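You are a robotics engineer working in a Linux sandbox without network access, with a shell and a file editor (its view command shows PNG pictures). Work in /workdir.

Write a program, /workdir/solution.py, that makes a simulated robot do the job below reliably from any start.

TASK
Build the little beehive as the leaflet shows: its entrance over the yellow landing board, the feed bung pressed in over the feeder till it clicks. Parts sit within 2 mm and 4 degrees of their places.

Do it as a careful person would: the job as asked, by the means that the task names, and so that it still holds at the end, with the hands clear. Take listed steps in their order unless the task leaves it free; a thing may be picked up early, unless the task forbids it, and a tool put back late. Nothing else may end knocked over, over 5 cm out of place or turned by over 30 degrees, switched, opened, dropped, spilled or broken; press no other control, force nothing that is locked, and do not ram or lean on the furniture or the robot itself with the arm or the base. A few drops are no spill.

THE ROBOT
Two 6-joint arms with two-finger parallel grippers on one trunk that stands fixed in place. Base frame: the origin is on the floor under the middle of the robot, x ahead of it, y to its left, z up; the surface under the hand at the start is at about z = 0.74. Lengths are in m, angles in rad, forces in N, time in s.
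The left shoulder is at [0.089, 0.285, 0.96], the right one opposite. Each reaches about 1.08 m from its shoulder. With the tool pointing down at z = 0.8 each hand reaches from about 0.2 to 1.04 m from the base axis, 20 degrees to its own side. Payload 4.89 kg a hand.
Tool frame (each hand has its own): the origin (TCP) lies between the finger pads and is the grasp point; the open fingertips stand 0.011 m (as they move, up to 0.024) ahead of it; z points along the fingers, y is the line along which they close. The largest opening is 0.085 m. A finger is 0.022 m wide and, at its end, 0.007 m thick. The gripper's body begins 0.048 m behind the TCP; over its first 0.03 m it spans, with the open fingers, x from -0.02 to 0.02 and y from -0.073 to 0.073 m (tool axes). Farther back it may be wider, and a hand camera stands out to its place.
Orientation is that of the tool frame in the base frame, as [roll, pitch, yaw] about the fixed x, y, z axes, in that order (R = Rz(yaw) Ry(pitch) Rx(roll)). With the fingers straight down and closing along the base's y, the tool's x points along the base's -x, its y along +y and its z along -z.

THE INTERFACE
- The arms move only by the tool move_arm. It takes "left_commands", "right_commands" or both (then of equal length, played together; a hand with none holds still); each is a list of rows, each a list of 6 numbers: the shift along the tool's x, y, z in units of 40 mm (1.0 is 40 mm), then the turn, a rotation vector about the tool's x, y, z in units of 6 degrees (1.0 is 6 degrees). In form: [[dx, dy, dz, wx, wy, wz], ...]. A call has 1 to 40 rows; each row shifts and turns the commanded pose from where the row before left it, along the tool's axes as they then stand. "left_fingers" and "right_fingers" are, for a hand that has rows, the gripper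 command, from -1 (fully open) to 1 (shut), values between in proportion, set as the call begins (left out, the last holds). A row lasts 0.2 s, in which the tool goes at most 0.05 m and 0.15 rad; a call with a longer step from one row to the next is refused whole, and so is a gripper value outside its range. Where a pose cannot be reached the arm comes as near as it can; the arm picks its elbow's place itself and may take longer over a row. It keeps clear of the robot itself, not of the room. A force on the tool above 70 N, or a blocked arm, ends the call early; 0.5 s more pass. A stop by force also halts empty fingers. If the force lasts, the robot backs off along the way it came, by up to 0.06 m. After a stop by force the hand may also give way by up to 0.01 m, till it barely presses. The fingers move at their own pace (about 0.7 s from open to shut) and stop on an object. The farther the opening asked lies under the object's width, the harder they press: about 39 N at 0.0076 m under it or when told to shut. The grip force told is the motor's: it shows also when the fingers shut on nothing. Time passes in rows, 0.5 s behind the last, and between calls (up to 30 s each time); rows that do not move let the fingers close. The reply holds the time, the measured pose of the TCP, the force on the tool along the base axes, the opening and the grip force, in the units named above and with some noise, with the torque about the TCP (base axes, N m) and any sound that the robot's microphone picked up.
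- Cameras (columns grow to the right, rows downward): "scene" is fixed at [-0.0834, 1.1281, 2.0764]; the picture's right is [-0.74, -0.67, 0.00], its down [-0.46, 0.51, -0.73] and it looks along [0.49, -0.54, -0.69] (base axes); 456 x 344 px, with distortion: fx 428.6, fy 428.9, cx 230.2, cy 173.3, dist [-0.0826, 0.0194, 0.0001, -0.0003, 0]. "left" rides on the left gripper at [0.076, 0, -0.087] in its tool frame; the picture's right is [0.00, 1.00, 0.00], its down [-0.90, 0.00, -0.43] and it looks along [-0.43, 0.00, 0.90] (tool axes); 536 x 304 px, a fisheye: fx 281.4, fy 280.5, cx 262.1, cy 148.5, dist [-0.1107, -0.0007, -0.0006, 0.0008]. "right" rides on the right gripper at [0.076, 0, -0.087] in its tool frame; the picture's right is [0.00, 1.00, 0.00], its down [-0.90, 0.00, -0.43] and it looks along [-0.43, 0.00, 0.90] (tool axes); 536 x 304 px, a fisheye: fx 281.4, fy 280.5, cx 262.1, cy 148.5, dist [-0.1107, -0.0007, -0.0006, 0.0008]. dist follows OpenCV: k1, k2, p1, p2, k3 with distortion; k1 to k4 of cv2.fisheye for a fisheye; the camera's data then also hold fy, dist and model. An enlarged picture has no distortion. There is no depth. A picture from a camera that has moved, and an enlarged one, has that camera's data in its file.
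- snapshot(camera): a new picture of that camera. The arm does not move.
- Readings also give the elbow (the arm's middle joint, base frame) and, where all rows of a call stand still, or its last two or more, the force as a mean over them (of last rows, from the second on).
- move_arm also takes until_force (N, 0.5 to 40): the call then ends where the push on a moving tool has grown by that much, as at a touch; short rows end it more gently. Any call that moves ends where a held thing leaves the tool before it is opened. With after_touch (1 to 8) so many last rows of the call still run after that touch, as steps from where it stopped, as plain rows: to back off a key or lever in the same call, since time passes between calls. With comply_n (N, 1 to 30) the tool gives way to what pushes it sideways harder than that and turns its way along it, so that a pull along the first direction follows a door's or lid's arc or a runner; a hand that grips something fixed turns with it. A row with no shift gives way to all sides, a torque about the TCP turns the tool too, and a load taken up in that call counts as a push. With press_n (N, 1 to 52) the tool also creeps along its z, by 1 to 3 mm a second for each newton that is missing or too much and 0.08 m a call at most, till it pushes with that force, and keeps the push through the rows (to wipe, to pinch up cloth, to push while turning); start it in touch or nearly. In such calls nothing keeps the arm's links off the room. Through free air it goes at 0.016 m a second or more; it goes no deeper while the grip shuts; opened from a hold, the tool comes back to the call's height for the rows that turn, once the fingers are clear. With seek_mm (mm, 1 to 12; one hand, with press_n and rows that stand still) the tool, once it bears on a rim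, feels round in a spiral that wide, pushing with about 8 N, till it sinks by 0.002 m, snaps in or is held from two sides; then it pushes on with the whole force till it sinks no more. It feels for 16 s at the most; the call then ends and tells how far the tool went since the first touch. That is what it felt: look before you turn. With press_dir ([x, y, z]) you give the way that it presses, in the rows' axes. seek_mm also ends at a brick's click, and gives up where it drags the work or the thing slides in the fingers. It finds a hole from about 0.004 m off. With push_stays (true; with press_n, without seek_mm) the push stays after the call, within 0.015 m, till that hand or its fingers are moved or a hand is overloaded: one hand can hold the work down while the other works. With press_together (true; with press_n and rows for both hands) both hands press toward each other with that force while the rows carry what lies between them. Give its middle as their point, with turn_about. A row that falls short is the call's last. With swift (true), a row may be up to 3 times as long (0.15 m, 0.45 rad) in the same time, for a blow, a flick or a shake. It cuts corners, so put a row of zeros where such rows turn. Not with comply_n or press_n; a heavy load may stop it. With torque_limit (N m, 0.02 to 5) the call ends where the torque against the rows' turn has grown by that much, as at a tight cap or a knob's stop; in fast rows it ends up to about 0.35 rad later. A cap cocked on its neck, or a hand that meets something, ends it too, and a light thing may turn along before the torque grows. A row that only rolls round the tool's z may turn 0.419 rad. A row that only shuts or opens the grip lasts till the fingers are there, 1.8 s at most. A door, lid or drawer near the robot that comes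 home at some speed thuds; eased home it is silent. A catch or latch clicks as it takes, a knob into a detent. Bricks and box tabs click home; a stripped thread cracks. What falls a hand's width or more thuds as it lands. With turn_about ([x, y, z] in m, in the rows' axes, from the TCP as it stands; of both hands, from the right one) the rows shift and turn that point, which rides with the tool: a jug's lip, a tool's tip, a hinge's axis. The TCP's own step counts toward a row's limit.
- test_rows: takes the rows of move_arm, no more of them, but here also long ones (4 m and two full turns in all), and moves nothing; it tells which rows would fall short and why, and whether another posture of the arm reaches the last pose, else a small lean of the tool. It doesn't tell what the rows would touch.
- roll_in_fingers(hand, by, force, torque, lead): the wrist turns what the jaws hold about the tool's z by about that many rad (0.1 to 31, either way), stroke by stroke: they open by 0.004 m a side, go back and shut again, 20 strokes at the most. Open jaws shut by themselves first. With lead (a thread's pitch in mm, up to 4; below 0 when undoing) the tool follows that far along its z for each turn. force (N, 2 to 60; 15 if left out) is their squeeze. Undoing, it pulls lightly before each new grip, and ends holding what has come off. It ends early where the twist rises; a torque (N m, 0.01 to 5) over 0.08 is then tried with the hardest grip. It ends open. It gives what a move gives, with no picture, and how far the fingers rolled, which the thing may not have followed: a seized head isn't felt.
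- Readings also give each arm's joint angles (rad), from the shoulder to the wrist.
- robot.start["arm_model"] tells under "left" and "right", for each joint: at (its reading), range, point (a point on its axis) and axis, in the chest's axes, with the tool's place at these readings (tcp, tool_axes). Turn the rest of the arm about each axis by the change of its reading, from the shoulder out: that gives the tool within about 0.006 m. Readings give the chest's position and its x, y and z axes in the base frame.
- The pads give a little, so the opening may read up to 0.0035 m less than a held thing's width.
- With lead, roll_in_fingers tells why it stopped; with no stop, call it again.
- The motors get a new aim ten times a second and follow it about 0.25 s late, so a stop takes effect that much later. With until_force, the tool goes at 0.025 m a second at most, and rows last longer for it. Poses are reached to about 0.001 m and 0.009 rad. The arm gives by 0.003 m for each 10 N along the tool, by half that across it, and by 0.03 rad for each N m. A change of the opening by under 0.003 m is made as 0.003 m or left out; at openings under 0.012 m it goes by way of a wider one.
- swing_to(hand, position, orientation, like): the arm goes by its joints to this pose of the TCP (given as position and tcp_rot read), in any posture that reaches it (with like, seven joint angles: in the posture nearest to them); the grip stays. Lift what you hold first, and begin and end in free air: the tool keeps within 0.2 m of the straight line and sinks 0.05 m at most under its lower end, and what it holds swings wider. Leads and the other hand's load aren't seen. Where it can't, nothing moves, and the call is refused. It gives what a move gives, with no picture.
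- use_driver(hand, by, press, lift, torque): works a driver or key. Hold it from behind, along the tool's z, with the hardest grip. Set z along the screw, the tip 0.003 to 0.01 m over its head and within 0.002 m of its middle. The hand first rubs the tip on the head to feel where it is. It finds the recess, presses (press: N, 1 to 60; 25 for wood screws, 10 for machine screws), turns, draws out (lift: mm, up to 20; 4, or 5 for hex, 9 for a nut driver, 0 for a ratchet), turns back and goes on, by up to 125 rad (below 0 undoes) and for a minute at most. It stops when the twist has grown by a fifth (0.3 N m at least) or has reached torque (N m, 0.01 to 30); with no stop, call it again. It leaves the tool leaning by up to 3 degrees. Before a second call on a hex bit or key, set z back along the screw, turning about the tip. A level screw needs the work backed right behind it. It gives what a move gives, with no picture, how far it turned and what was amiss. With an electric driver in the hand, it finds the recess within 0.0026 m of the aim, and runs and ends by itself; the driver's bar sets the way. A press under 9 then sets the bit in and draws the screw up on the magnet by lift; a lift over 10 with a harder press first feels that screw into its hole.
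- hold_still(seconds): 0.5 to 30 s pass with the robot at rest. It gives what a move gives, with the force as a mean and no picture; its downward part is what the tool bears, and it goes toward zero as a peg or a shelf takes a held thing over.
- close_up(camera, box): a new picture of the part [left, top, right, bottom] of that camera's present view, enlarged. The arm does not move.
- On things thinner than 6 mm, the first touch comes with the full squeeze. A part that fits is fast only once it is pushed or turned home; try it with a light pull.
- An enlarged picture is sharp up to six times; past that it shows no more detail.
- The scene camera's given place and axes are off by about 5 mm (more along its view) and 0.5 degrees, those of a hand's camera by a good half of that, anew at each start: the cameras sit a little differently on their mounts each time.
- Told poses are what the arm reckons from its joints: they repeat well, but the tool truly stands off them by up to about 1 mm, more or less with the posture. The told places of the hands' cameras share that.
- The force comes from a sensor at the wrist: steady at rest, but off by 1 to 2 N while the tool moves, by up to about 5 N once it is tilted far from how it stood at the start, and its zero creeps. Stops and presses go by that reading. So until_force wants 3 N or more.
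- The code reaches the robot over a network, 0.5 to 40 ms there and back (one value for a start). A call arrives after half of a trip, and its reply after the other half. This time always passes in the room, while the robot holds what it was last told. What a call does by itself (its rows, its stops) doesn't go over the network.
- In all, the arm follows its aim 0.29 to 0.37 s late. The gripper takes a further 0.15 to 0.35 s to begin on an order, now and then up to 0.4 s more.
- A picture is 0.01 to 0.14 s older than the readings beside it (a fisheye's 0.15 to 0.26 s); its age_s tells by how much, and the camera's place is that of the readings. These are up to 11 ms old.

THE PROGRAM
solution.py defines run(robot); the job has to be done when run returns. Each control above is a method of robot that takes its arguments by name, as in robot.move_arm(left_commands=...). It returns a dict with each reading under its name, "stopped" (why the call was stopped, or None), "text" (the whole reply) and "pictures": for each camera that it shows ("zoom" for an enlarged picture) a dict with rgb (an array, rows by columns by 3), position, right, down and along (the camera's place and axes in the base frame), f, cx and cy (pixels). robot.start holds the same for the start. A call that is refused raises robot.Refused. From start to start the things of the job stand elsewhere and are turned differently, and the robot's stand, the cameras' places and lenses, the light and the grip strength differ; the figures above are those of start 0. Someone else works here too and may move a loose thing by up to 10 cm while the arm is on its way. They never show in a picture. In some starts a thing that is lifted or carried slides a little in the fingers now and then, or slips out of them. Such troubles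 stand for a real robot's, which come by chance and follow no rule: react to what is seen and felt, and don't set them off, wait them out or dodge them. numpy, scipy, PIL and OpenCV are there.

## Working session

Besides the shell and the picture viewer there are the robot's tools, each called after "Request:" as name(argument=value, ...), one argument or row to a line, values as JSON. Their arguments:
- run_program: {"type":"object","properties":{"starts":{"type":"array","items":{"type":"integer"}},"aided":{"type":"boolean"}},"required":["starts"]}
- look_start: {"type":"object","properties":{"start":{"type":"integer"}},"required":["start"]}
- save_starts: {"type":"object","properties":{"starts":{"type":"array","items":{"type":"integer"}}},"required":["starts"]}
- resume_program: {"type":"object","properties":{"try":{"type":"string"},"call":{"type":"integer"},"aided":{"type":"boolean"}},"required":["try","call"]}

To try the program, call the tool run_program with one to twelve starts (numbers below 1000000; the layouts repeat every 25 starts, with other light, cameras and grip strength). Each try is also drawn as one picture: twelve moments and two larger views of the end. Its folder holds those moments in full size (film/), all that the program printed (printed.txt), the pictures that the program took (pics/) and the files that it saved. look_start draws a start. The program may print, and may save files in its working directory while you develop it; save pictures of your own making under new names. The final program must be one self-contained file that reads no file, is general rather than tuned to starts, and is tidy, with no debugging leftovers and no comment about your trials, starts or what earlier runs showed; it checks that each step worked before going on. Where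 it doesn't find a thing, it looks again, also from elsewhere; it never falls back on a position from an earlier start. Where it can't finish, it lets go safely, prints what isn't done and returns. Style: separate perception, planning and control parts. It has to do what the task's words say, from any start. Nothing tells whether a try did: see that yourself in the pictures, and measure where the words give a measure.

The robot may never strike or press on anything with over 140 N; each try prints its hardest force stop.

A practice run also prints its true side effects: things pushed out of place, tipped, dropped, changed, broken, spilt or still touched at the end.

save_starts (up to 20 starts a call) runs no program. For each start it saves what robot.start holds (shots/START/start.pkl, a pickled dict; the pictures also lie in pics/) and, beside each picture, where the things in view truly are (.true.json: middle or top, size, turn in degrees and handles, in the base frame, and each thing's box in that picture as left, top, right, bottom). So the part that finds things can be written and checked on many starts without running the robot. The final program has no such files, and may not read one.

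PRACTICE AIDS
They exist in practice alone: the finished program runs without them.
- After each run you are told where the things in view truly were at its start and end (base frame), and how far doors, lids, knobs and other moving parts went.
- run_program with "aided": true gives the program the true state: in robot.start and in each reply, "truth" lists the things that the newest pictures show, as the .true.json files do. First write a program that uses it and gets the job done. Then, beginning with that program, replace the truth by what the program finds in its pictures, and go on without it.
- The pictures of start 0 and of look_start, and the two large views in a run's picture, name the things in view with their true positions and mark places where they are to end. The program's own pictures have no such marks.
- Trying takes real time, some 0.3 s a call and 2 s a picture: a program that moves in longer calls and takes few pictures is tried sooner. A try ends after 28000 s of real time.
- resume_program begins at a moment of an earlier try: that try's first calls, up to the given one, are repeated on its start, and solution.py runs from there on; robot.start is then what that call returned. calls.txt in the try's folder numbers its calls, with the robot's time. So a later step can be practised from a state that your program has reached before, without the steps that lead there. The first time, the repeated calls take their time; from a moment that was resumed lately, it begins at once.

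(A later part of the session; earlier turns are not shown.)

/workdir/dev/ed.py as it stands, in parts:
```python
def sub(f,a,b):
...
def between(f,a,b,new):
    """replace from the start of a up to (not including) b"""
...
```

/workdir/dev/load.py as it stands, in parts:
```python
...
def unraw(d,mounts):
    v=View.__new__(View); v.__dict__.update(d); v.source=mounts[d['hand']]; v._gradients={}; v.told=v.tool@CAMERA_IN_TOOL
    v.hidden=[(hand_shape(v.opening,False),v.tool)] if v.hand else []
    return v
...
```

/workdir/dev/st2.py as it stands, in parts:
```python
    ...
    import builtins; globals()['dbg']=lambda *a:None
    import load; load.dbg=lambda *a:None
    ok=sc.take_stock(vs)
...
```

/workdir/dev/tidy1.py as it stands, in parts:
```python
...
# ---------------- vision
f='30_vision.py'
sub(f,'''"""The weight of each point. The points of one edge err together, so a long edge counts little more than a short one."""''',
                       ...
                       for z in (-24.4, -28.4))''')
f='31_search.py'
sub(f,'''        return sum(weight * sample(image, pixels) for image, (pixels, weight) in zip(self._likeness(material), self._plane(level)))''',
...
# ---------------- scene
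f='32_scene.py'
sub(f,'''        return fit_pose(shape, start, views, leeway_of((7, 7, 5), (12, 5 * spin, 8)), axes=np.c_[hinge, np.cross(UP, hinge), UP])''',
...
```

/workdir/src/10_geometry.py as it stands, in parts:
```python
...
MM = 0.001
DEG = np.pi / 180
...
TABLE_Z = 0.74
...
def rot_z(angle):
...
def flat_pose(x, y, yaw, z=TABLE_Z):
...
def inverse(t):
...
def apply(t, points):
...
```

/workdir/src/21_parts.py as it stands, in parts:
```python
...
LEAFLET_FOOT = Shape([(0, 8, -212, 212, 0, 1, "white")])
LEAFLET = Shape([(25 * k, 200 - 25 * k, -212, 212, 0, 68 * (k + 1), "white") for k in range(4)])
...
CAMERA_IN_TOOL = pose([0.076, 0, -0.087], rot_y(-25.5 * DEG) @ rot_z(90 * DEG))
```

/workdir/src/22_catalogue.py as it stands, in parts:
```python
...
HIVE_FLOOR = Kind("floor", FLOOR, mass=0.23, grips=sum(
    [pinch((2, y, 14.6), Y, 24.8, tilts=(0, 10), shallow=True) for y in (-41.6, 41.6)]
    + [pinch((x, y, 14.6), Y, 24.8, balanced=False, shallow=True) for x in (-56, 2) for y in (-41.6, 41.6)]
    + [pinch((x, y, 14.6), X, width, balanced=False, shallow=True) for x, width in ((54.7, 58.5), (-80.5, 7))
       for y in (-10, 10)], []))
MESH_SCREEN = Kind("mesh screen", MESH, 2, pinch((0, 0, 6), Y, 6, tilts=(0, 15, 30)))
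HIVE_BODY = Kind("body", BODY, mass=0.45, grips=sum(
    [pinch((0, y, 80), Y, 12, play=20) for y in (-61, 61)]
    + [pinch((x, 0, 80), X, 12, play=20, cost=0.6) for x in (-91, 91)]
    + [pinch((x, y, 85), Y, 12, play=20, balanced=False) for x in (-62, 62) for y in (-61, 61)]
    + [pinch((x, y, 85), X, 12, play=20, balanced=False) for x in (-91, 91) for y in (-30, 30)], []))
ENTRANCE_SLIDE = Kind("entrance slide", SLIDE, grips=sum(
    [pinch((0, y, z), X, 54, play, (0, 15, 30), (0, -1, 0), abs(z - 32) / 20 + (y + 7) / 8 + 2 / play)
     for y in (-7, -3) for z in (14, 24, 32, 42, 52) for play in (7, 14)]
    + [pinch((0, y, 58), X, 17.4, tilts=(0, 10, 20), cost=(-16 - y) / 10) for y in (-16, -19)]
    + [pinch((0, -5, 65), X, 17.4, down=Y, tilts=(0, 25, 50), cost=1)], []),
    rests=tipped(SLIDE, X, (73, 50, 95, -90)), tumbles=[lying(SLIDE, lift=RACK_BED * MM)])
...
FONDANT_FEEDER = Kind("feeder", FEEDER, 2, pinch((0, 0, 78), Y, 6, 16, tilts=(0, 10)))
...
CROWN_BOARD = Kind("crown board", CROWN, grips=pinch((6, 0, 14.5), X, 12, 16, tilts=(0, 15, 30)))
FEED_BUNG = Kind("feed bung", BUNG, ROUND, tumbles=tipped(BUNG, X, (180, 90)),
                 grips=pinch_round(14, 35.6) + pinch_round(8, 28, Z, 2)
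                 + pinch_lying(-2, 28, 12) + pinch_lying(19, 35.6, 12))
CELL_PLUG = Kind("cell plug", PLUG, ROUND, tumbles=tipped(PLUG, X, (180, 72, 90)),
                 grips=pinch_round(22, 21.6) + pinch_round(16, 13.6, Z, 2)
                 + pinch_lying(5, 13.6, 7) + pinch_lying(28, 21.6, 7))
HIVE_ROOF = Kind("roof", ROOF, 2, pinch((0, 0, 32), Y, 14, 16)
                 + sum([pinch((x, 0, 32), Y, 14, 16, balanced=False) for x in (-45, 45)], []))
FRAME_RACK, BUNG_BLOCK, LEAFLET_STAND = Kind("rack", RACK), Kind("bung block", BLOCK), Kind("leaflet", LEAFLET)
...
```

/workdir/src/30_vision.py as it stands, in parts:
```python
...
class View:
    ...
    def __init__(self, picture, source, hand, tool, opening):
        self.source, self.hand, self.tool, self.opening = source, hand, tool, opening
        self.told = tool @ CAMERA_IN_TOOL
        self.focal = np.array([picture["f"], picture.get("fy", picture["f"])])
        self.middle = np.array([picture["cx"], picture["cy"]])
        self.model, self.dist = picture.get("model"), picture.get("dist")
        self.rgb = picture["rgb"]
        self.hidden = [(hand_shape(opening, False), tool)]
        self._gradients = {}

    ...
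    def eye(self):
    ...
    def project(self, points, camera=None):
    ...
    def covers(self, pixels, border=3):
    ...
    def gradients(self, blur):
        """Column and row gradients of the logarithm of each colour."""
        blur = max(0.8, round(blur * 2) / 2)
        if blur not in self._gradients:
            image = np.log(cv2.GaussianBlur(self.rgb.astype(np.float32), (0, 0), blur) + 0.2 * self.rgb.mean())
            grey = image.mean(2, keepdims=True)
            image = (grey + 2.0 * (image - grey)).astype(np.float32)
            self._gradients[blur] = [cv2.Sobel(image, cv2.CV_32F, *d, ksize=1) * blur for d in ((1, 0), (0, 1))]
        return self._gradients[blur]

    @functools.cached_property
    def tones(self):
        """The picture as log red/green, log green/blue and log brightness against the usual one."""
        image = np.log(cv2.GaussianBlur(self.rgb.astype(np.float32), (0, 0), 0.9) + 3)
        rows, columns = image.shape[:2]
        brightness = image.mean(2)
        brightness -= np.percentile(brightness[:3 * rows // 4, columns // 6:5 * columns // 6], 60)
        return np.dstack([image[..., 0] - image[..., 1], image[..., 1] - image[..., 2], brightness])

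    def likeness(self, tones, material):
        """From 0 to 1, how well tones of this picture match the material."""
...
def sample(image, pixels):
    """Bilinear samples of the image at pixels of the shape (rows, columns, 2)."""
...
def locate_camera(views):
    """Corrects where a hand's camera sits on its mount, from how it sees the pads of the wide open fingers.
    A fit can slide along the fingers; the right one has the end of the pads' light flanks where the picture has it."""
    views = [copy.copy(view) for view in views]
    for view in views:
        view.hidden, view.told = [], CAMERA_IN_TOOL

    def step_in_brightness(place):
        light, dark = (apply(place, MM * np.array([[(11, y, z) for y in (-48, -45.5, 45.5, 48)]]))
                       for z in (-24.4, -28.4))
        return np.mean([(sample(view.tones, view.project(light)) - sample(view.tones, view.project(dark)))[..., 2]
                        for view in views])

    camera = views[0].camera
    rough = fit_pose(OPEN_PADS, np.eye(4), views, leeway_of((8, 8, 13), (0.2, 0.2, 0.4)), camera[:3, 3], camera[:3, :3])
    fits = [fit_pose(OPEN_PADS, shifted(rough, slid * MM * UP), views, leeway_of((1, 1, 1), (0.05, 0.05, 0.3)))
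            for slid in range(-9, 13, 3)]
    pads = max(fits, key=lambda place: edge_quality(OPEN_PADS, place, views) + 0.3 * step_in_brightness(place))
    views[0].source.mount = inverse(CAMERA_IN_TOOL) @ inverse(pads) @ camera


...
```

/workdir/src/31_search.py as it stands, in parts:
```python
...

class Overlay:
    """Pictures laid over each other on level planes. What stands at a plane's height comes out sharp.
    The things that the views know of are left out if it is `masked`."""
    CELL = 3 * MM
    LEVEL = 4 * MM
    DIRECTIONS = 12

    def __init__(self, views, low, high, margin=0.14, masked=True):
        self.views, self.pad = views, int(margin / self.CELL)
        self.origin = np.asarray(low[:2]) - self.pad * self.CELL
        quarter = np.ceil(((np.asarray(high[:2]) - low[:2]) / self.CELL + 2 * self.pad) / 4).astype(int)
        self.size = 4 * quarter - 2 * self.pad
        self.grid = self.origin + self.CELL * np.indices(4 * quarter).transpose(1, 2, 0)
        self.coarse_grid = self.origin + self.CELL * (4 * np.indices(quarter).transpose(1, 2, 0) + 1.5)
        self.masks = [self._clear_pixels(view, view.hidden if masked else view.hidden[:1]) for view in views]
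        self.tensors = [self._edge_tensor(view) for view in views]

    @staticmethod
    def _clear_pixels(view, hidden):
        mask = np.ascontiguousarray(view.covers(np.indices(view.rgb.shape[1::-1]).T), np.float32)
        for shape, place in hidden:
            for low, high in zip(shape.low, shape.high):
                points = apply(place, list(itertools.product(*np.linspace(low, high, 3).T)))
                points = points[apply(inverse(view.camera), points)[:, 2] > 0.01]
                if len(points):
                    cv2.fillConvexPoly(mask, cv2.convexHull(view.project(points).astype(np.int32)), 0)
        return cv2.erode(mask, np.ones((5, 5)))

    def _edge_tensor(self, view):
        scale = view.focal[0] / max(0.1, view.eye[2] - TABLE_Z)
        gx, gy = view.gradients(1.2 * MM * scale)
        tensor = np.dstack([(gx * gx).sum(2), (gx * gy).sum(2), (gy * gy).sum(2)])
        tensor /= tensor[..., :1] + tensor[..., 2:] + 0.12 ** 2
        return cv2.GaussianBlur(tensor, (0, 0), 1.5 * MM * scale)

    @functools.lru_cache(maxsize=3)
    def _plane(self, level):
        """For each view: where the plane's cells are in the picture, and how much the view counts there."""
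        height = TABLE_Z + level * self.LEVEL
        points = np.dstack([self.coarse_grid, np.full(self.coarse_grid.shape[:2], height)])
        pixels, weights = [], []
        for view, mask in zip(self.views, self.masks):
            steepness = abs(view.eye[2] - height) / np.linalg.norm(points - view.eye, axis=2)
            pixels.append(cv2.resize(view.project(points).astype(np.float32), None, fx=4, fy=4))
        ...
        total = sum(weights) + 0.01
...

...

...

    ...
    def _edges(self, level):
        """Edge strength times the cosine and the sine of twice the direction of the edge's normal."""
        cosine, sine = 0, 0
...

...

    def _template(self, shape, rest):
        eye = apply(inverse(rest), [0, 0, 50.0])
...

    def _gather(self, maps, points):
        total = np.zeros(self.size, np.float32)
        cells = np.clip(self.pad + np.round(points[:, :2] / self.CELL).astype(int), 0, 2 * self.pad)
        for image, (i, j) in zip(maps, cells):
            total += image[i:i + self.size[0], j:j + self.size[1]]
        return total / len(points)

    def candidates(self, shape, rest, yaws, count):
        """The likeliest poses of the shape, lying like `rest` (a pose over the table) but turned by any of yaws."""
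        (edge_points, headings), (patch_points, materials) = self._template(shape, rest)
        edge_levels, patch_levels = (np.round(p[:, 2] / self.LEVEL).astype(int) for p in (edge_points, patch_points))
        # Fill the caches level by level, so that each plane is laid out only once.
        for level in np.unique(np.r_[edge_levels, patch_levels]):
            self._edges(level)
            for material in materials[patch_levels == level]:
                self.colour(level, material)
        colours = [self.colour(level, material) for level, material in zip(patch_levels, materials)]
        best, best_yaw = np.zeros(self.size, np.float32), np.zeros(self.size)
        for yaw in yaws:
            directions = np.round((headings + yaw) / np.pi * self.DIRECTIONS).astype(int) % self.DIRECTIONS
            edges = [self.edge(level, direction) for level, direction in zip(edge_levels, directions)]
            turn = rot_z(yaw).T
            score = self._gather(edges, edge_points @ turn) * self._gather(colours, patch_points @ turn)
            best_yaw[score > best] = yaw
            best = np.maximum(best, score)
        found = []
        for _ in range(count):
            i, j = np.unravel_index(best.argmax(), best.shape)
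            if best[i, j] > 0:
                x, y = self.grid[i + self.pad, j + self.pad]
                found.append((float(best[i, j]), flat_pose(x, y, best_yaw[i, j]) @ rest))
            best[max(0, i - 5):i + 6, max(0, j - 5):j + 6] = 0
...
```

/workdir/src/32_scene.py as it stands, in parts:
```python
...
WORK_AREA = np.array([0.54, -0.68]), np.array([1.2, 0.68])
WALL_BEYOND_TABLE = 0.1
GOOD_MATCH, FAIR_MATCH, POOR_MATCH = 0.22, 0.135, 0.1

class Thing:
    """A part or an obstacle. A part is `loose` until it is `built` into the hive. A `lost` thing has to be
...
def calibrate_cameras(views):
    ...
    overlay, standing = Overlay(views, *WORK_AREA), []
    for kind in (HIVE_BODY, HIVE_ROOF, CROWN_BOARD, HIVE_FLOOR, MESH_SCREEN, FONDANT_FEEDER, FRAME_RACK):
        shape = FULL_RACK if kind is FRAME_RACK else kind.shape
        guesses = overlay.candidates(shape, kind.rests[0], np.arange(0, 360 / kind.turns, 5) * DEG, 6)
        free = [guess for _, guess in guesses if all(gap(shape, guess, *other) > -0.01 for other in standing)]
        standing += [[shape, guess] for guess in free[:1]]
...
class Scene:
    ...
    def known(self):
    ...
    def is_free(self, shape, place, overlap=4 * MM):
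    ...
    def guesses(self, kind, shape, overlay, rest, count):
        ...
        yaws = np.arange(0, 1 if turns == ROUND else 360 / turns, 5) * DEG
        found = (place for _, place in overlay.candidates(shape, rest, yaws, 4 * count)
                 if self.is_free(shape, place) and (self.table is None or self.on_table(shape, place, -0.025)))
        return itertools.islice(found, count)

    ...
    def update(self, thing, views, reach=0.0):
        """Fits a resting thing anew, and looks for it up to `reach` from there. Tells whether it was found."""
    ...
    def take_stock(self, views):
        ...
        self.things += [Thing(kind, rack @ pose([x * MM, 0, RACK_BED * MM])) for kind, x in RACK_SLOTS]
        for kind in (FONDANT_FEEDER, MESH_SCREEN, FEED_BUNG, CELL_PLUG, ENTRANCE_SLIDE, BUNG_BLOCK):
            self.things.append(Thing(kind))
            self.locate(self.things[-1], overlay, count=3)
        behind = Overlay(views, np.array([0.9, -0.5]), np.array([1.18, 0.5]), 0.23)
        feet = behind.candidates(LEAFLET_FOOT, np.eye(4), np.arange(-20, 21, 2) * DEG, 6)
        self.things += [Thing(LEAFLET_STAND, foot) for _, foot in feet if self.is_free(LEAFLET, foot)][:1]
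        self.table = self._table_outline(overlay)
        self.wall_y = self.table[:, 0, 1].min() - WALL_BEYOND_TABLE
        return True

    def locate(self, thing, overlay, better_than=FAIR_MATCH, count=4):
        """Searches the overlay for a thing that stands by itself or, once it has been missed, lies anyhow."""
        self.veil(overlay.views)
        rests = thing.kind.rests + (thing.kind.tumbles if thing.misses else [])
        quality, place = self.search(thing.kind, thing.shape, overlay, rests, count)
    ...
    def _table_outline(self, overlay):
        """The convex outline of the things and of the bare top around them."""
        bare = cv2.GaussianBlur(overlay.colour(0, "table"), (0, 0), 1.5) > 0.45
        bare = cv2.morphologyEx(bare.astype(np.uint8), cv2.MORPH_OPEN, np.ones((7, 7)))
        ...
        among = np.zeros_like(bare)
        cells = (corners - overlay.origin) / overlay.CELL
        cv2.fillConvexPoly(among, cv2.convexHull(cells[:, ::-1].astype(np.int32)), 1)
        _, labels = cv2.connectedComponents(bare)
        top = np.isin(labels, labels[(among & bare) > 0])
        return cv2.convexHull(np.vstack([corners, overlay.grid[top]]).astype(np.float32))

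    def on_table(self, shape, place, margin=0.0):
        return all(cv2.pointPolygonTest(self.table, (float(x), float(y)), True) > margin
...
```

View /tmp/a.png

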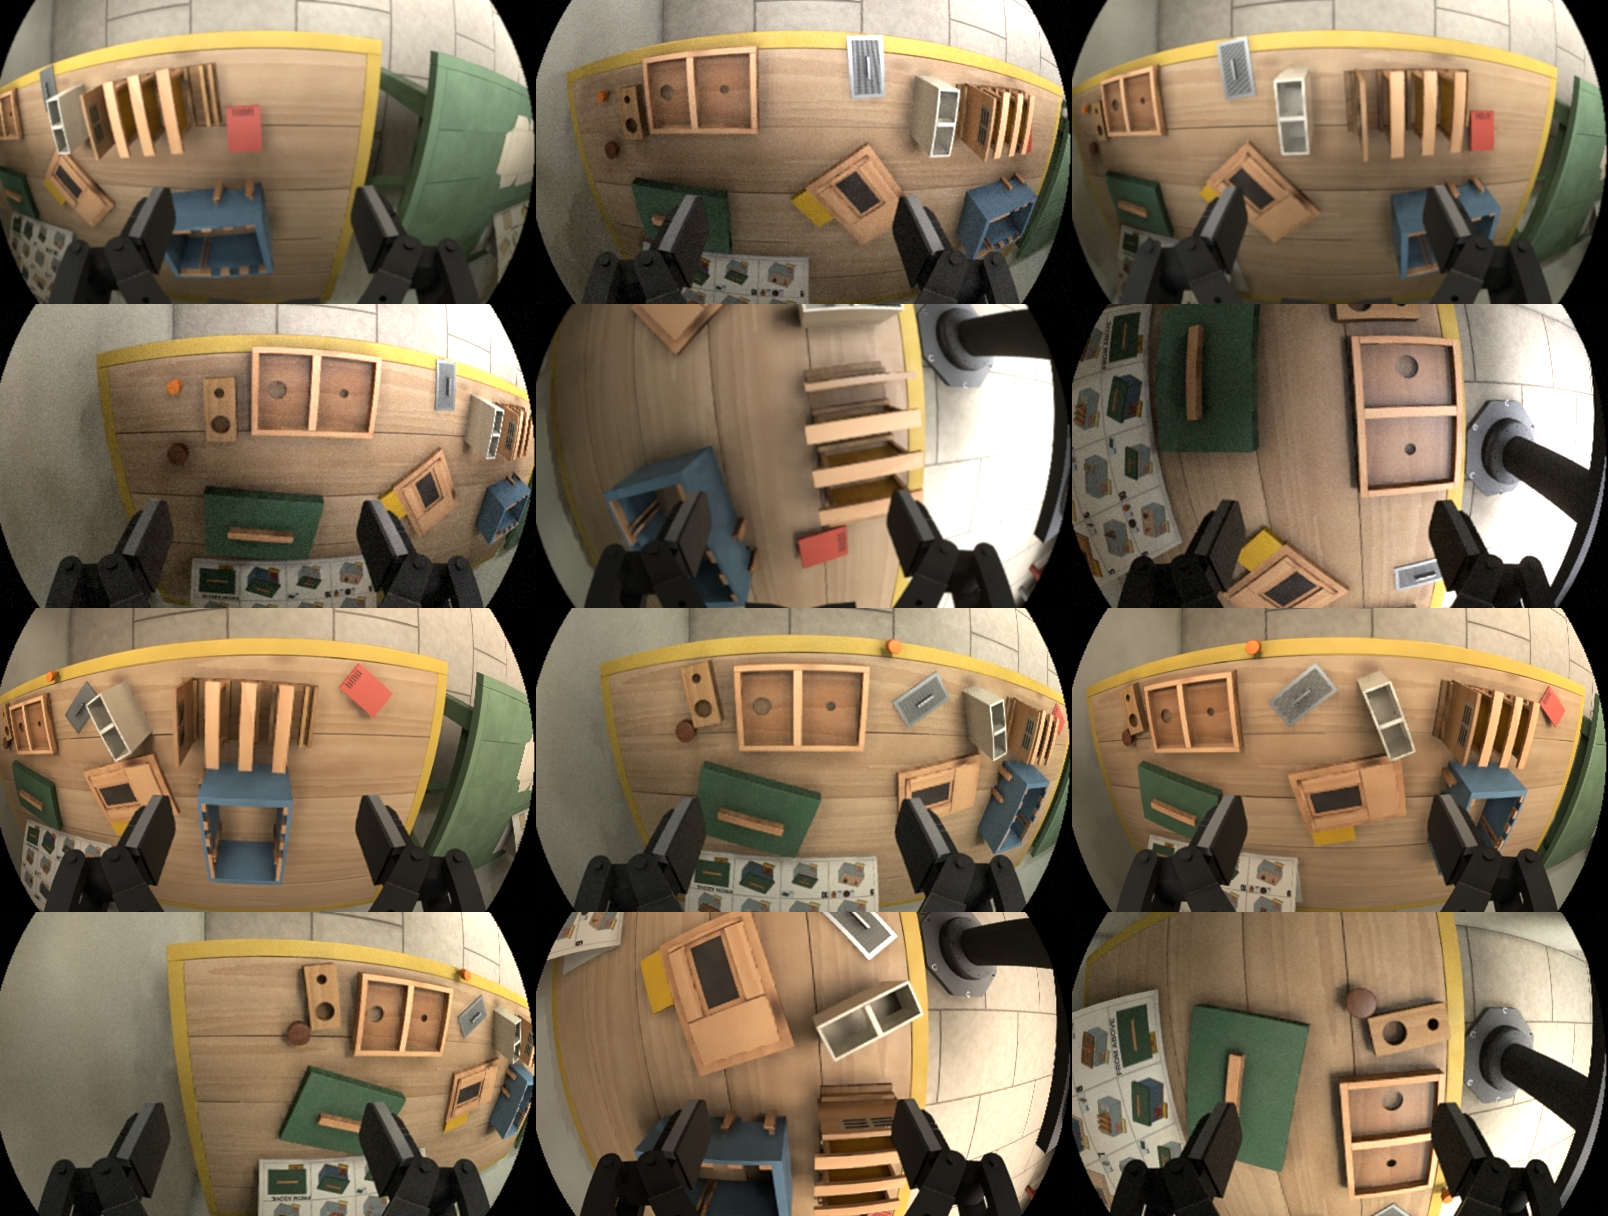

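```bash
cd /workdir/dev; cp -r ../src ../src_022; cat > e10.py <<'EOF'
from ed import *
f='31_search.py'
between(f,'class Overlay:','    def _template(self','''class Overlay:
    """Pictures laid over each other on level planes. What stands at a plane's height comes out sharp.
    The things that the views know of are left out if it is `masked`. The maps are kept as bytes, to save memory."""
    CELL = 3 * MM
    LEVEL = 4 * MM
    DIRECTIONS = 12

    def __init__(self, views, low, high, margin=0.14, masked=True):
        self.views, self.pad = views, int(margin / self.CELL)
        self.origin = np.asarray(low[:2]) - self.pad * self.CELL
        quarter = np.ceil(((np.asarray(high[:2]) - low[:2]) / self.CELL + 2 * self.pad) / 4).astype(int)
        self.size = 4 * quarter - 2 * self.pad
        self.coarse_grid = self.points_of(4 * np.indices(quarter).transpose(1, 2, 0) + 1.5)
        self.masks = [self._clear_pixels(view, view.hidden if masked else view.hidden[:1]) for view in views]
        self.tensors = [self._edge_tensor(view) for view in views]
        self._colours, self._edges = {}, {}

    def points_of(self, cells):
        return self.origin + self.CELL * np.asarray(cells)

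    def cells_of(self, points):
        return np.round((points - self.origin) / self.CELL).astype(np.int32)

    @staticmethod
    def _clear_pixels(view, hidden):
        mask = np.ascontiguousarray(view.covers(np.indices(view.rgb.shape[1::-1]).T), np.uint8)
        for shape, place in hidden:
            for low, high in zip(shape.low, shape.high):
                points = apply(place, list(itertools.product(*np.linspace(low, high, 3).T)))
                points = points[apply(inverse(view.camera), points)[:, 2] > 0.01]
                if len(points):
                    cv2.fillConvexPoly(mask, cv2.convexHull(view.project(points).astype(np.int32)), 0)
        return cv2.erode(mask, np.ones((5, 5)))

    @staticmethod
    def _edge_tensor(view):
        scale = view.focal[0] / max(0.1, view.eye[2] - TABLE_Z)
        gx, gy = view.gradients(1.2 * MM * scale)
        tensor = np.dstack([(gx * gx).sum(2), (gx * gy).sum(2), (gy * gy).sum(2)])
        tensor /= tensor[..., :1] + tensor[..., 2:] + 0.12 ** 2
        return cv2.GaussianBlur(tensor, (0, 0), 1.5 * MM * scale).astype(np.float16)

    def _sights(self, level):
        """For each view that sees the plane: the part of the plane that it sees well, where the cells of that part are
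        in the picture, and how much the view counts there."""
        height = TABLE_Z + level * self.LEVEL
        points = np.dstack([self.coarse_grid, np.full(self.coarse_grid.shape[:2], height)])
        for view, mask, tensor in zip(self.views, self.masks, self.tensors):
            pixels = view.project(points).astype(np.float32)
            weight = (abs(view.eye[2] - height) / np.linalg.norm(points - view.eye, axis=2)).astype(np.float32) ** 6
            left, top, width, depth = cv2.boundingRect(cv2.dilate(np.uint8(view.covers(pixels) & (weight > 0.002)), None))
            if width:
                pixels, weight = (cv2.resize(image[top:top + depth, left:left + width], None, fx=4, fy=4)
                                  for image in (pixels, weight))
                part = np.s_[4 * top:4 * (top + depth), 4 * left:4 * (left + width)]
                yield view, tensor, part, pixels, weight * sample(mask, pixels)

    def _lay_out(self, level, materials):
        """Works out a plane's edges and its likeness to the materials, as far as they aren't known yet."""
        materials = [material for material in materials if (level, material) not in self._colours]
        if level in self._edges and not materials:
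            return
        sums = np.zeros((3 + len(materials), *(self.size + 2 * self.pad)), np.float32)
        for view, tensor, part, pixels, weight in self._sights(level):
            sums[0][part] += weight
            if level not in self._edges:
                for total, value in zip(sums[1:], self._edge_vector(tensor, pixels)):
                    total[part] += weight * value
            for total, material in zip(sums[3:], materials):
                total[part] += weight * view.likeness(sample(view.tones, pixels), material)
        means = sums[1:] / (sums[0] + 0.01)
        self._edges.setdefault(level, np.int8(127 * means[:2]))
        self._colours.update({(level, material): np.uint8(255 * mean) for material, mean in zip(materials, means[2:])})

    @staticmethod
    def _edge_vector(tensor, pixels):
        """Edge strength times the cosine and the sine of twice the direction of the edge's normal in the plane."""
        a, b, c = cv2.split(sample(tensor.astype(np.float32), pixels))
        (ux, vx), (uy, vy) = (cv2.split(np.gradient(pixels, axis=k)) for k in (0, 1))
        xx, yy = a * ux * ux + 2 * b * ux * vx + c * vx * vx, a * uy * uy + 2 * b * uy * vy + c * vy * vy
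        xy = a * ux * uy + b * (ux * vy + uy * vx) + c * vx * vy
        share = (a + c) / (np.abs(xx + yy) + 1e-9)
        return np.clip(share * (xx - yy), -1, 1), np.clip(share * 2 * xy, -1, 1)

    def colour(self, level, material):
        """From 0 to 255, how like the material each cell of the plane is."""
        self._lay_out(level, [material])
        return self._colours[level, material]

    def edge(self, level, direction):
        """From 0 to 255, how strong an edge in that direction each cell of the plane has."""
        angle, (cosine, sine) = 2 * np.pi * direction / self.DIRECTIONS, self._edges[level]
        return cv2.addWeighted(cosine, -2 * np.cos(angle), sine, -2 * np.sin(angle), 0, dtype=cv2.CV_8U)

''')
between(f,'    def _gather(self',None,'''    def _gather(self, maps, points):
        total = np.zeros(self.size, np.uint16)
        cells = np.clip(self.pad + np.round(points[:, :2] / self.CELL).astype(int), 0, 2 * self.pad)
        for image, (i, j) in zip(maps, cells):
            total += image[i:i + self.size[0], j:j + self.size[1]]
        return total.astype(np.float32)

    def candidates(self, shape, rest, yaws, count):
        """The likeliest poses of the shape, lying like `rest` (a pose over the table) but turned by any of yaws."""
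        (edge_points, headings), (patch_points, materials) = self._template(shape, rest)
        edge_levels, patch_levels = (np.round(p[:, 2] / self.LEVEL).astype(int) for p in (edge_points, patch_points))
        for level in np.unique(np.r_[edge_levels, patch_levels]):
            self._lay_out(level, np.unique(materials[patch_levels == level]))
        colours, edge = list(map(self.colour, patch_levels, materials)), functools.lru_cache(100)(self.edge)
        best, best_yaw = np.zeros(self.size, np.float32), np.zeros(self.size)
        for yaw in yaws:
            directions = np.round((headings + yaw) / np.pi * self.DIRECTIONS).astype(int) % self.DIRECTIONS
            turn = rot_z(yaw).T
            score = (self._gather(map(edge, edge_levels, directions), edge_points @ turn)
                     * self._gather(colours, patch_points @ turn))
            best_yaw[score > best] = yaw
            best = np.maximum(best, score)
        found = []
        while len(found) < count and best.any():
            i, j = np.unravel_index(best.argmax(), best.shape)
            found.append(flat_pose(*self.points_of([i + self.pad, j + self.pad]), best_yaw[i, j]) @ rest)
            best[max(0, i - 5):i + 6, max(0, j - 5):j + 6] = 0
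        return found


''')
f='30_vision.py'
between(f,'        if blur not in self._gradients:','    @functools.cached_property\n    def tones','''        if blur != self._gradients[0]:
            image = np.log(cv2.GaussianBlur(self.rgb.astype(np.float32), (0, 0), blur) + float(0.2 * self.rgb.mean()))
            grey = image.mean(2, keepdims=True)
            image = grey + 2.0 * (image - grey)
            self._gradients = blur, [cv2.Sobel(image, cv2.CV_32F, *d, ksize=1, scale=blur) for d in ((1, 0), (0, 1))]
        return self._gradients[1]

''')
sub(f,'self._gradients = {}','self._gradients = None, None')
sub(f,'''    views = [copy.copy(view) for view in views]
    for view in views:
        view.hidden, view.told = [], CAMERA_IN_TOOL
''','''    views = [copy.copy(view) for view in views]
    for view in views:
        view.hidden, view.told = [], CAMERA_IN_TOOL
''')
f='32_scene.py'
sub(f,'''    for kind in (HIVE_BODY, HIVE_ROOF, CROWN_BOARD, HIVE_FLOOR, MESH_SCREEN, FONDANT_FEEDER, FRAME_RACK):''','''    for kind in (HIVE_BODY, HIVE_ROOF, CROWN_BOARD, HIVE_FLOOR, FRAME_RACK):''')
sub(f,'free = [guess for _, guess in guesses if','free = [guess for guess in guesses if')
sub(f,'''        found = (place for _, place in overlay.candidates(shape, rest, yaws, 4 * count)
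                 if self.is_free(shape, place) and (self.table is None or self.on_table(shape, place, -0.025)))
''','''        found = (place for place in overlay.candidates(shape, rest, yaws, 15 * count)
                 if self.is_free(shape, place) and self.within_table(apply(place, shape.centre)) > -TABLE_RIM)
''')
sub(f,'WALL_BEYOND_TABLE = 0.1\n','TABLE_RIM, WALL_BEYOND_TABLE = 0.035, 0.1\n')
sub(f,'for _, foot in feet if','for foot in feet if')
sub(f,'''        for kind in (FONDANT_FEEDER, MESH_SCREEN, FEED_BUNG, CELL_PLUG, ENTRANCE_SLIDE, BUNG_BLOCK):
            self.things.append(Thing(kind))
            self.locate(self.things[-1], overlay, count=3)
        behind = Overlay(views, np.array([0.9, -0.5]), np.array([1.18, 0.5]), 0.23)
        feet = behind.candidates(LEAFLET_FOOT, np.eye(4), np.arange(-20, 21, 2) * DEG, 6)
        self.things += [Thing(LEAFLET_STAND, foot) for foot in feet if self.is_free(LEAFLET, foot)][:1]
        self.table = self._table_outline(overlay)
''','''        self.table = self._table_outline(overlay)
        for kind in (FONDANT_FEEDER, MESH_SCREEN, FEED_BUNG, CELL_PLUG, ENTRANCE_SLIDE, BUNG_BLOCK):
            self.things.append(Thing(kind))
            self.locate(self.things[-1], overlay, count=3 if kind is ENTRANCE_SLIDE else 6)
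        feet = overlay.candidates(LEAFLET_FOOT, np.eye(4), np.arange(-20, 21, 2) * DEG, 6)
        self.things += [Thing(LEAFLET_STAND, foot) for foot in feet if self.is_free(LEAFLET, foot)][:1]
        self.table = self._table_outline(overlay)
''')
sub(f,'''        feet = overlay.candidates(LEAFLET_FOOT, np.eye(4), np.arange(-20, 21, 2) * DEG, 6)
        self.things += [Thing(LEAFLET_STAND, foot) for foot in feet if self.is_free(LEAFLET, foot)][:1]
        self.table = self._table_outline(overlay)
        self.wall_y = self.table[:, 0, 1].min() - WALL_BEYOND_TABLE
''','''        bare = overlay.colour(0, "table")
        overlay = Overlay(views, np.array([0.9, -0.5]), np.array([1.18, 0.5]), 0.23)
''') if 0 else None
sub(f,'''        feet = overlay.candidates(LEAFLET_FOOT, np.eye(4), np.arange(-20, 21, 2) * DEG, 6)
''','''        feet = Overlay(views, *BACK_AREA, 0.23).candidates(LEAFLET_FOOT, np.eye(4), np.arange(-20, 21, 2) * DEG, 6)
''')
sub(f,'TABLE_RIM, WALL','BACK_AREA = np.array([0.9, -0.5]), np.array([1.18, 0.5])\nTABLE_RIM, WALL')
sub(f,'(0, 0), 1.5) > 0.45','(0, 0), 1.5) > 115')
sub(f,'''        cells = (corners - overlay.origin) / overlay.CELL
        cv2.fillConvexPoly(among, cv2.convexHull(cells[:, ::-1].astype(np.int32)), 1)
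''','''        cv2.fillConvexPoly(among, cv2.convexHull(np.ascontiguousarray(overlay.cells_of(corners)[:, ::-1])), 1)
''')
sub(f,'overlay.grid[top]','overlay.points_of(np.argwhere(top))')
between(f,'    def on_table(self',None,'''    def within_table(self, point):
        """How far the point is inside the table's outline, as far as that is known."""
        return np.inf if self.table is None else cv2.pointPolygonTest(self.table, (float(point[0]), float(point[1])), True)

    def on_table(self, shape, place, margin):
        return all(self.within_table(corner) > margin for corner in apply(place, shape.corners))


''')
EOF
python3 e10.py; sed -i 's/_gradients={}/_gradients=(None,None)/' load.py; grep -n "_gradients" *.py | cut -c1-60; sed -i 's/load.dbg=lambda \*a:None/Q=[]; load.dbg=lambda *a:Q.append(a[0].split(" q")[1][:4]) if "locate" in a[0] else None/; s/sep=.*$/" ".join(Q),sep=", ",flush=True)/' st2.py; export OMP_NUM_THREADS=1; python3 st2.py 022_start45:1 2>&1 | cut -c1-600 & python3 st2.py 022_start46:1 2>&1 | cut -c1-600; wait
```

```text
e10.py:130:between(f,'        if blur not in self._gradients
e10.py:134:            self._gradients = blur, [cv2.Sobel(im
e10.py:135:        return self._gradients[1]
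e10.py:138:sub(f,'self._gradients = {}','self._gradients = N
load.py:38:    v=View.__new__(View); v.__dict__.update(d); v
load.py:53:    v=View.__new__(View); v.truth=d.get('truth');
load.py:72:        w=View.__new__(View); w.__dict__.update({
022_start46:1, True, 46, s, 233, MB, [], body 0.4/0.2, roof 0.4/0.3, crown 0.4/0.2, floor 0.2/0.2, rack 0.7/0.1, divis 0.6/0.1, wax f 0.7/0.1, wax f 0.8/0.1, wax f 1.0/0.1, feede 0.4/0.3, mesh  0.7/0.1, feed  0.6/0.0, cell  0.7/0.0, entra 1.3/2.8, bung  0.5/0.0, leafl@[ 1.02 -0.15], 0.39 0.56 0.46 0.43 0.36 0.49 0.32 0.38 0.19 0.50
022_start45:1, True, 49, s, 238, MB, [], body 0.8/0.4, roof 1.4/0.6, crown 0.3/0.1, floor 0.6/0.4, rack 0.4/0.5, divis 0.2/0.5, wax f 0.7/0.5, wax f 0.5/0.5, wax f 0.5/0.5, feede 1.1/0.5, mesh  0.9/0.4, feed  0.7/0.0, cell  0.7/0.0, entra 0.7/0.9, bung  0.5/0.1, leafl@[ 1.04 -0.31], 0.35 0.48 0.45 0.38 0.26 0.42 0.27 0.36 0.17 0.40
```

```bash
cd /workdir; ls; wc -l src/*.py; cat build.sh; awk 'length>120 && !/#DEBUG/ {print FILENAME": "FNR}' src/*.py
```

```text
build.sh
dev
pics
runs
shots
solution.py
src
src_014
src_017
src_018
src_020
src_022
start0
   135 src/10_geometry.py
   150 src/20_shape.py
    68 src/21_parts.py
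   159 src/22_catalogue.py
   331 src/30_vision.py
   153 src/31_search.py
   307 src/32_scene.py
    83 src/33_hold.py
    75 src/40_kinematics.py
   282 src/41_planner.py
    58 src/42_router.py
   112 src/50_arms.py
   308 src/51_skills.py
   182 src/60_job.py
  2403 total
#!/bin/bash
cd /workdir
if [ "$1" = final ]; then cat src/*.py | grep -v '#DEBUG' > solution.py; else cat src/*.py dev/debug.py > solution.py; fi
python3 -c "import ast;ast.parse(open('/workdir/solution.py').read())"
src/31_search.py: 66
src/32_scene.py: 302
src/33_hold.py: 54
```

```bash
cd /workdir; cat src/60_job.py
```

```text
# ======================================================================================
# Control: the job
# ======================================================================================

TRIES = 12
EASY_MOVE = 4.0


class Builder:
    """Works through the leaflet. After a mishap it makes the hands free, looks again and plans anew."""

    def __init__(self, robot):
        self.arms, self.scene = Arms(robot), Scene()
        self.planner = Planner(self.scene)
        self.skills = Skills(self.arms, self.scene, self.planner)
        self.placed = {}
        self.clicks_before = 0

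    def build(self):
        """Does the whole job, or as much of it as can be done."""
        jobs = [("finding the parts", self.take_stock), ("placing the floor", self.place_floor)]
        jobs += [(f"fitting the {step.kind.name}", functools.partial(self.do_step, step)) for step in STEPS]
        try:
            while jobs:
                self.persist(jobs[0][1])
                del jobs[0]
            print("The hive is built.")
        except Mishap as mishap:
            print(f"Giving up, as {mishap}. Not done:", ", ".join(name for name, _ in jobs))
        finally:
            self.withdraw()

    def persist(self, action):
        """Calls the action until it tells that it is done."""
        mishaps = []
        for _ in range(TRIES):
            self.skills.grips_used.clear()
            try:
                self.recover(doubtful=len(mishaps) > 1 and str(mishaps[-1]) == str(mishaps[-2]))
                if action():
                    return
            except Mishap as mishap:
                print("Trying again, as", mishap)
                dbg('MISHAP', mishap, self.arms.state['clock']) #DEBUG
                mishaps.append(mishap)
                self.planner.failures.update(self.skills.grips_used)
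                if mishap.lost:
                    mishap.lost.lose()
        raise mishaps[-1] if mishaps else Mishap("too many moves were needed")

    def recover(self, doubtful):
        """Frees the hands and looks for what is lost: close by first, then, or if the scene is in doubt, everywhere."""
        for hand in list(self.skills.holds):
            self.skills.put_back(hand)
        for thing in self.scene.missing:
            if thing.loose and thing.trail is not None:
                self.skills.look_for(thing)
        if self.scene.things and (doubtful or self.scene.missing):
            for hand in HANDS:
                self.skills.park(hand)
            self.scene.revise(self.skills.survey())
        if self.scene.missing:
            thing = self.scene.missing[0]
            raise Mishap(f"the {thing.kind.name} is not to be seen", thing)

    def withdraw(self):
        """Lets go of what is still held, as gently as can be, and takes the hands out of the way."""
        for hand in HANDS:
            with contextlib.suppress(Mishap):
                if hand in self.skills.holds:
                    self.skills.move(hand, shifted(self.arms.aim[hand], -0.4 * UP), step=0.005, until_force=6)
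                    self.skills.let_go(hand, self.skills.holds[hand].grip.opening)
            with contextlib.suppress(Mishap):
                self.skills.park(hand)

    def take_stock(self):
        if not self.scene.take_stock(self.skills.survey()):
            raise Mishap("the rack with the frames is not to be seen")
        dbg_scene(self) #DEBUG
        return True

    def shift(self, thing, move):
        if move is None:
            raise Mishap(f"there is no way to move the {thing.kind.name}", thing)
        dbg(f'shift {thing.kind.name} {move.hand} to {move.goal[:2, 3].round(3)} cost {move.cost:.1f}') #DEBUG
        self.skills.take(thing, move)
        self.skills.lift(move.hand)
        self.skills.set_down(move.hand, move.goal)

    def pull_nearer(self, thing):
        """Drags a far thing into easy reach. Tells whether there was a way."""
        move = self.planner.drag(thing) if any(not grip.balanced for grip in thing.kind.grips) else None
        if move:
            dbg(f'drag {thing.kind.name} {move.hand} to {move.goal[:2, 3].round(3)} cost {move.cost:.1f}') #DEBUG
            self.skills.take(thing, move)
            self.skills.drag(move.hand, move.goal)
        return bool(move)

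    def place_floor(self):
        """Clears a site that both arms reach and stands the floor there. Each call makes one move."""
        floor, planner = self.scene.of(HIVE_FLOOR)[0], self.planner
        pickups = planner.pickups(floor)
        if (not pickups or pickups[0][0] > 0.75 * EASY_MOVE) and self.pull_nearer(floor):
            return False
        if planner.site is None:
            planner.site = planner.choose_site()
            if planner.site is None:
                raise Mishap("there is no room to build")
            dbg('site', planner.site[:2, 3].round(3), round(yaw_of(planner.site) / DEG)) #DEBUG
        blockers = planner.in_the_way()
        for thing in blockers:
            move = planner.set_aside(thing)
            if move:
                self.shift(thing, move)
                return False
        if blockers:
            planner.immovable, planner.site = planner.immovable + blockers, None
            return False
        if distance(floor.pose, planner.site) > 5 * MM or turn_between(floor.pose, planner.site) > 5 * DEG:
            self.shift(floor, planner.transfer(floor, [planner.site]))
        floor.built = True
        return True

    def do_step(self, step):
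        """Builds the step's part in, or makes one move that this needs. Tells whether the step is done."""
        if step not in self.placed or not self.placed[step][0].built:
            goals = step.goals(self.scene.of(step.host)[0].pose)
            thing = min((thing for thing in self.scene.of(step.kind) if thing.loose),
                        key=lambda thing: (distance(thing.pose, goals[0]) > 0.06, not self.planner.pickups(thing)))
            goal = min(goals, key=lambda goal: turn_between(goal, thing.pose))
            fell_into_seat = distance(thing.pose, goal) < 3 * MM and turn_between(thing.pose, goal) < 3 * DEG
            if fell_into_seat and thing.kind is WAX_FRAME:
                thing.pose, thing.built, self.placed[step] = goal, True, (thing, None)
                return True
            moves = self.prepare(thing, goals, step)
            if not moves:
                return False
            self.build_in(thing, step, *moves)
        return not step.clicks or self.click_home(*self.placed[step])

    def prepare(self, thing, goals, step):
        """The moves that take the thing and that put it in. None if it had to be moved to a better place first."""
        move = self.planner.transfer(thing, goals, step)
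        if (not move or move.cost > EASY_MOVE) and self.pull_nearer(thing):
            return None
        moves = (move, move) if move else self.planner.hand_over(thing, goals, step)
        if not moves:
            self.shift(thing, self.planner.set_aside(thing, lambda: self.planner.transfer(thing, goals, step))
                       or self.planner.set_aside(thing))
        return moves

    def build_in(self, thing, step, taking, putting):
        host, hand = self.scene.of(step.host)[0], putting.hand
        dbg(f'STEP {thing.kind.name} {hand} tilt {180 - tilt_of(putting.goal @ putting.grip.tool) / DEG:.0f} cost {putting.cost:.1f} t={self.arms.state["clock"]}') #DEBUG
        seat = inverse(host.pose) @ putting.goal
        if step.covers and gap(thing.shape, thing.pose, host.shape, host.pose) > 5 * MM:
            self.skills.look_over(hand, host, putting.goal @ putting.grip.tool, WIDEST)
        self.skills.take(thing, taking)
        self.skills.lift(taking.hand)
        if taking is not putting:
            self.skills.pass_over(taking, putting)
        self.clicks_before = self.arms.clicks
        goal = self.skills.fit_in(dataclasses.replace(putting, goal=host.pose @ seat), step, host)
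        self.skills.let_go(hand, putting.grip.width + LET_GO)
        thing.pose, thing.built = goal, True
        self.placed[step] = thing, hand
        self.skills.inspect(hand, thing)

    def click_home(self, thing, hand):
        """Presses the thing until it has clicked and is down in its seat."""
        for force in (34, 40):
            proud = self.skills.press_home(hand, thing, force)
            if self.arms.clicks > self.clicks_before and abs(proud) < 4 * MM:
                return True
        if abs(proud) > 1.5 * MM:
            raise Mishap(f"the {thing.kind.name} doesn't click home", thing)
        return True


def run(robot):
    robot = dbg_start(robot) #DEBUG
    Builder(robot).build()
```

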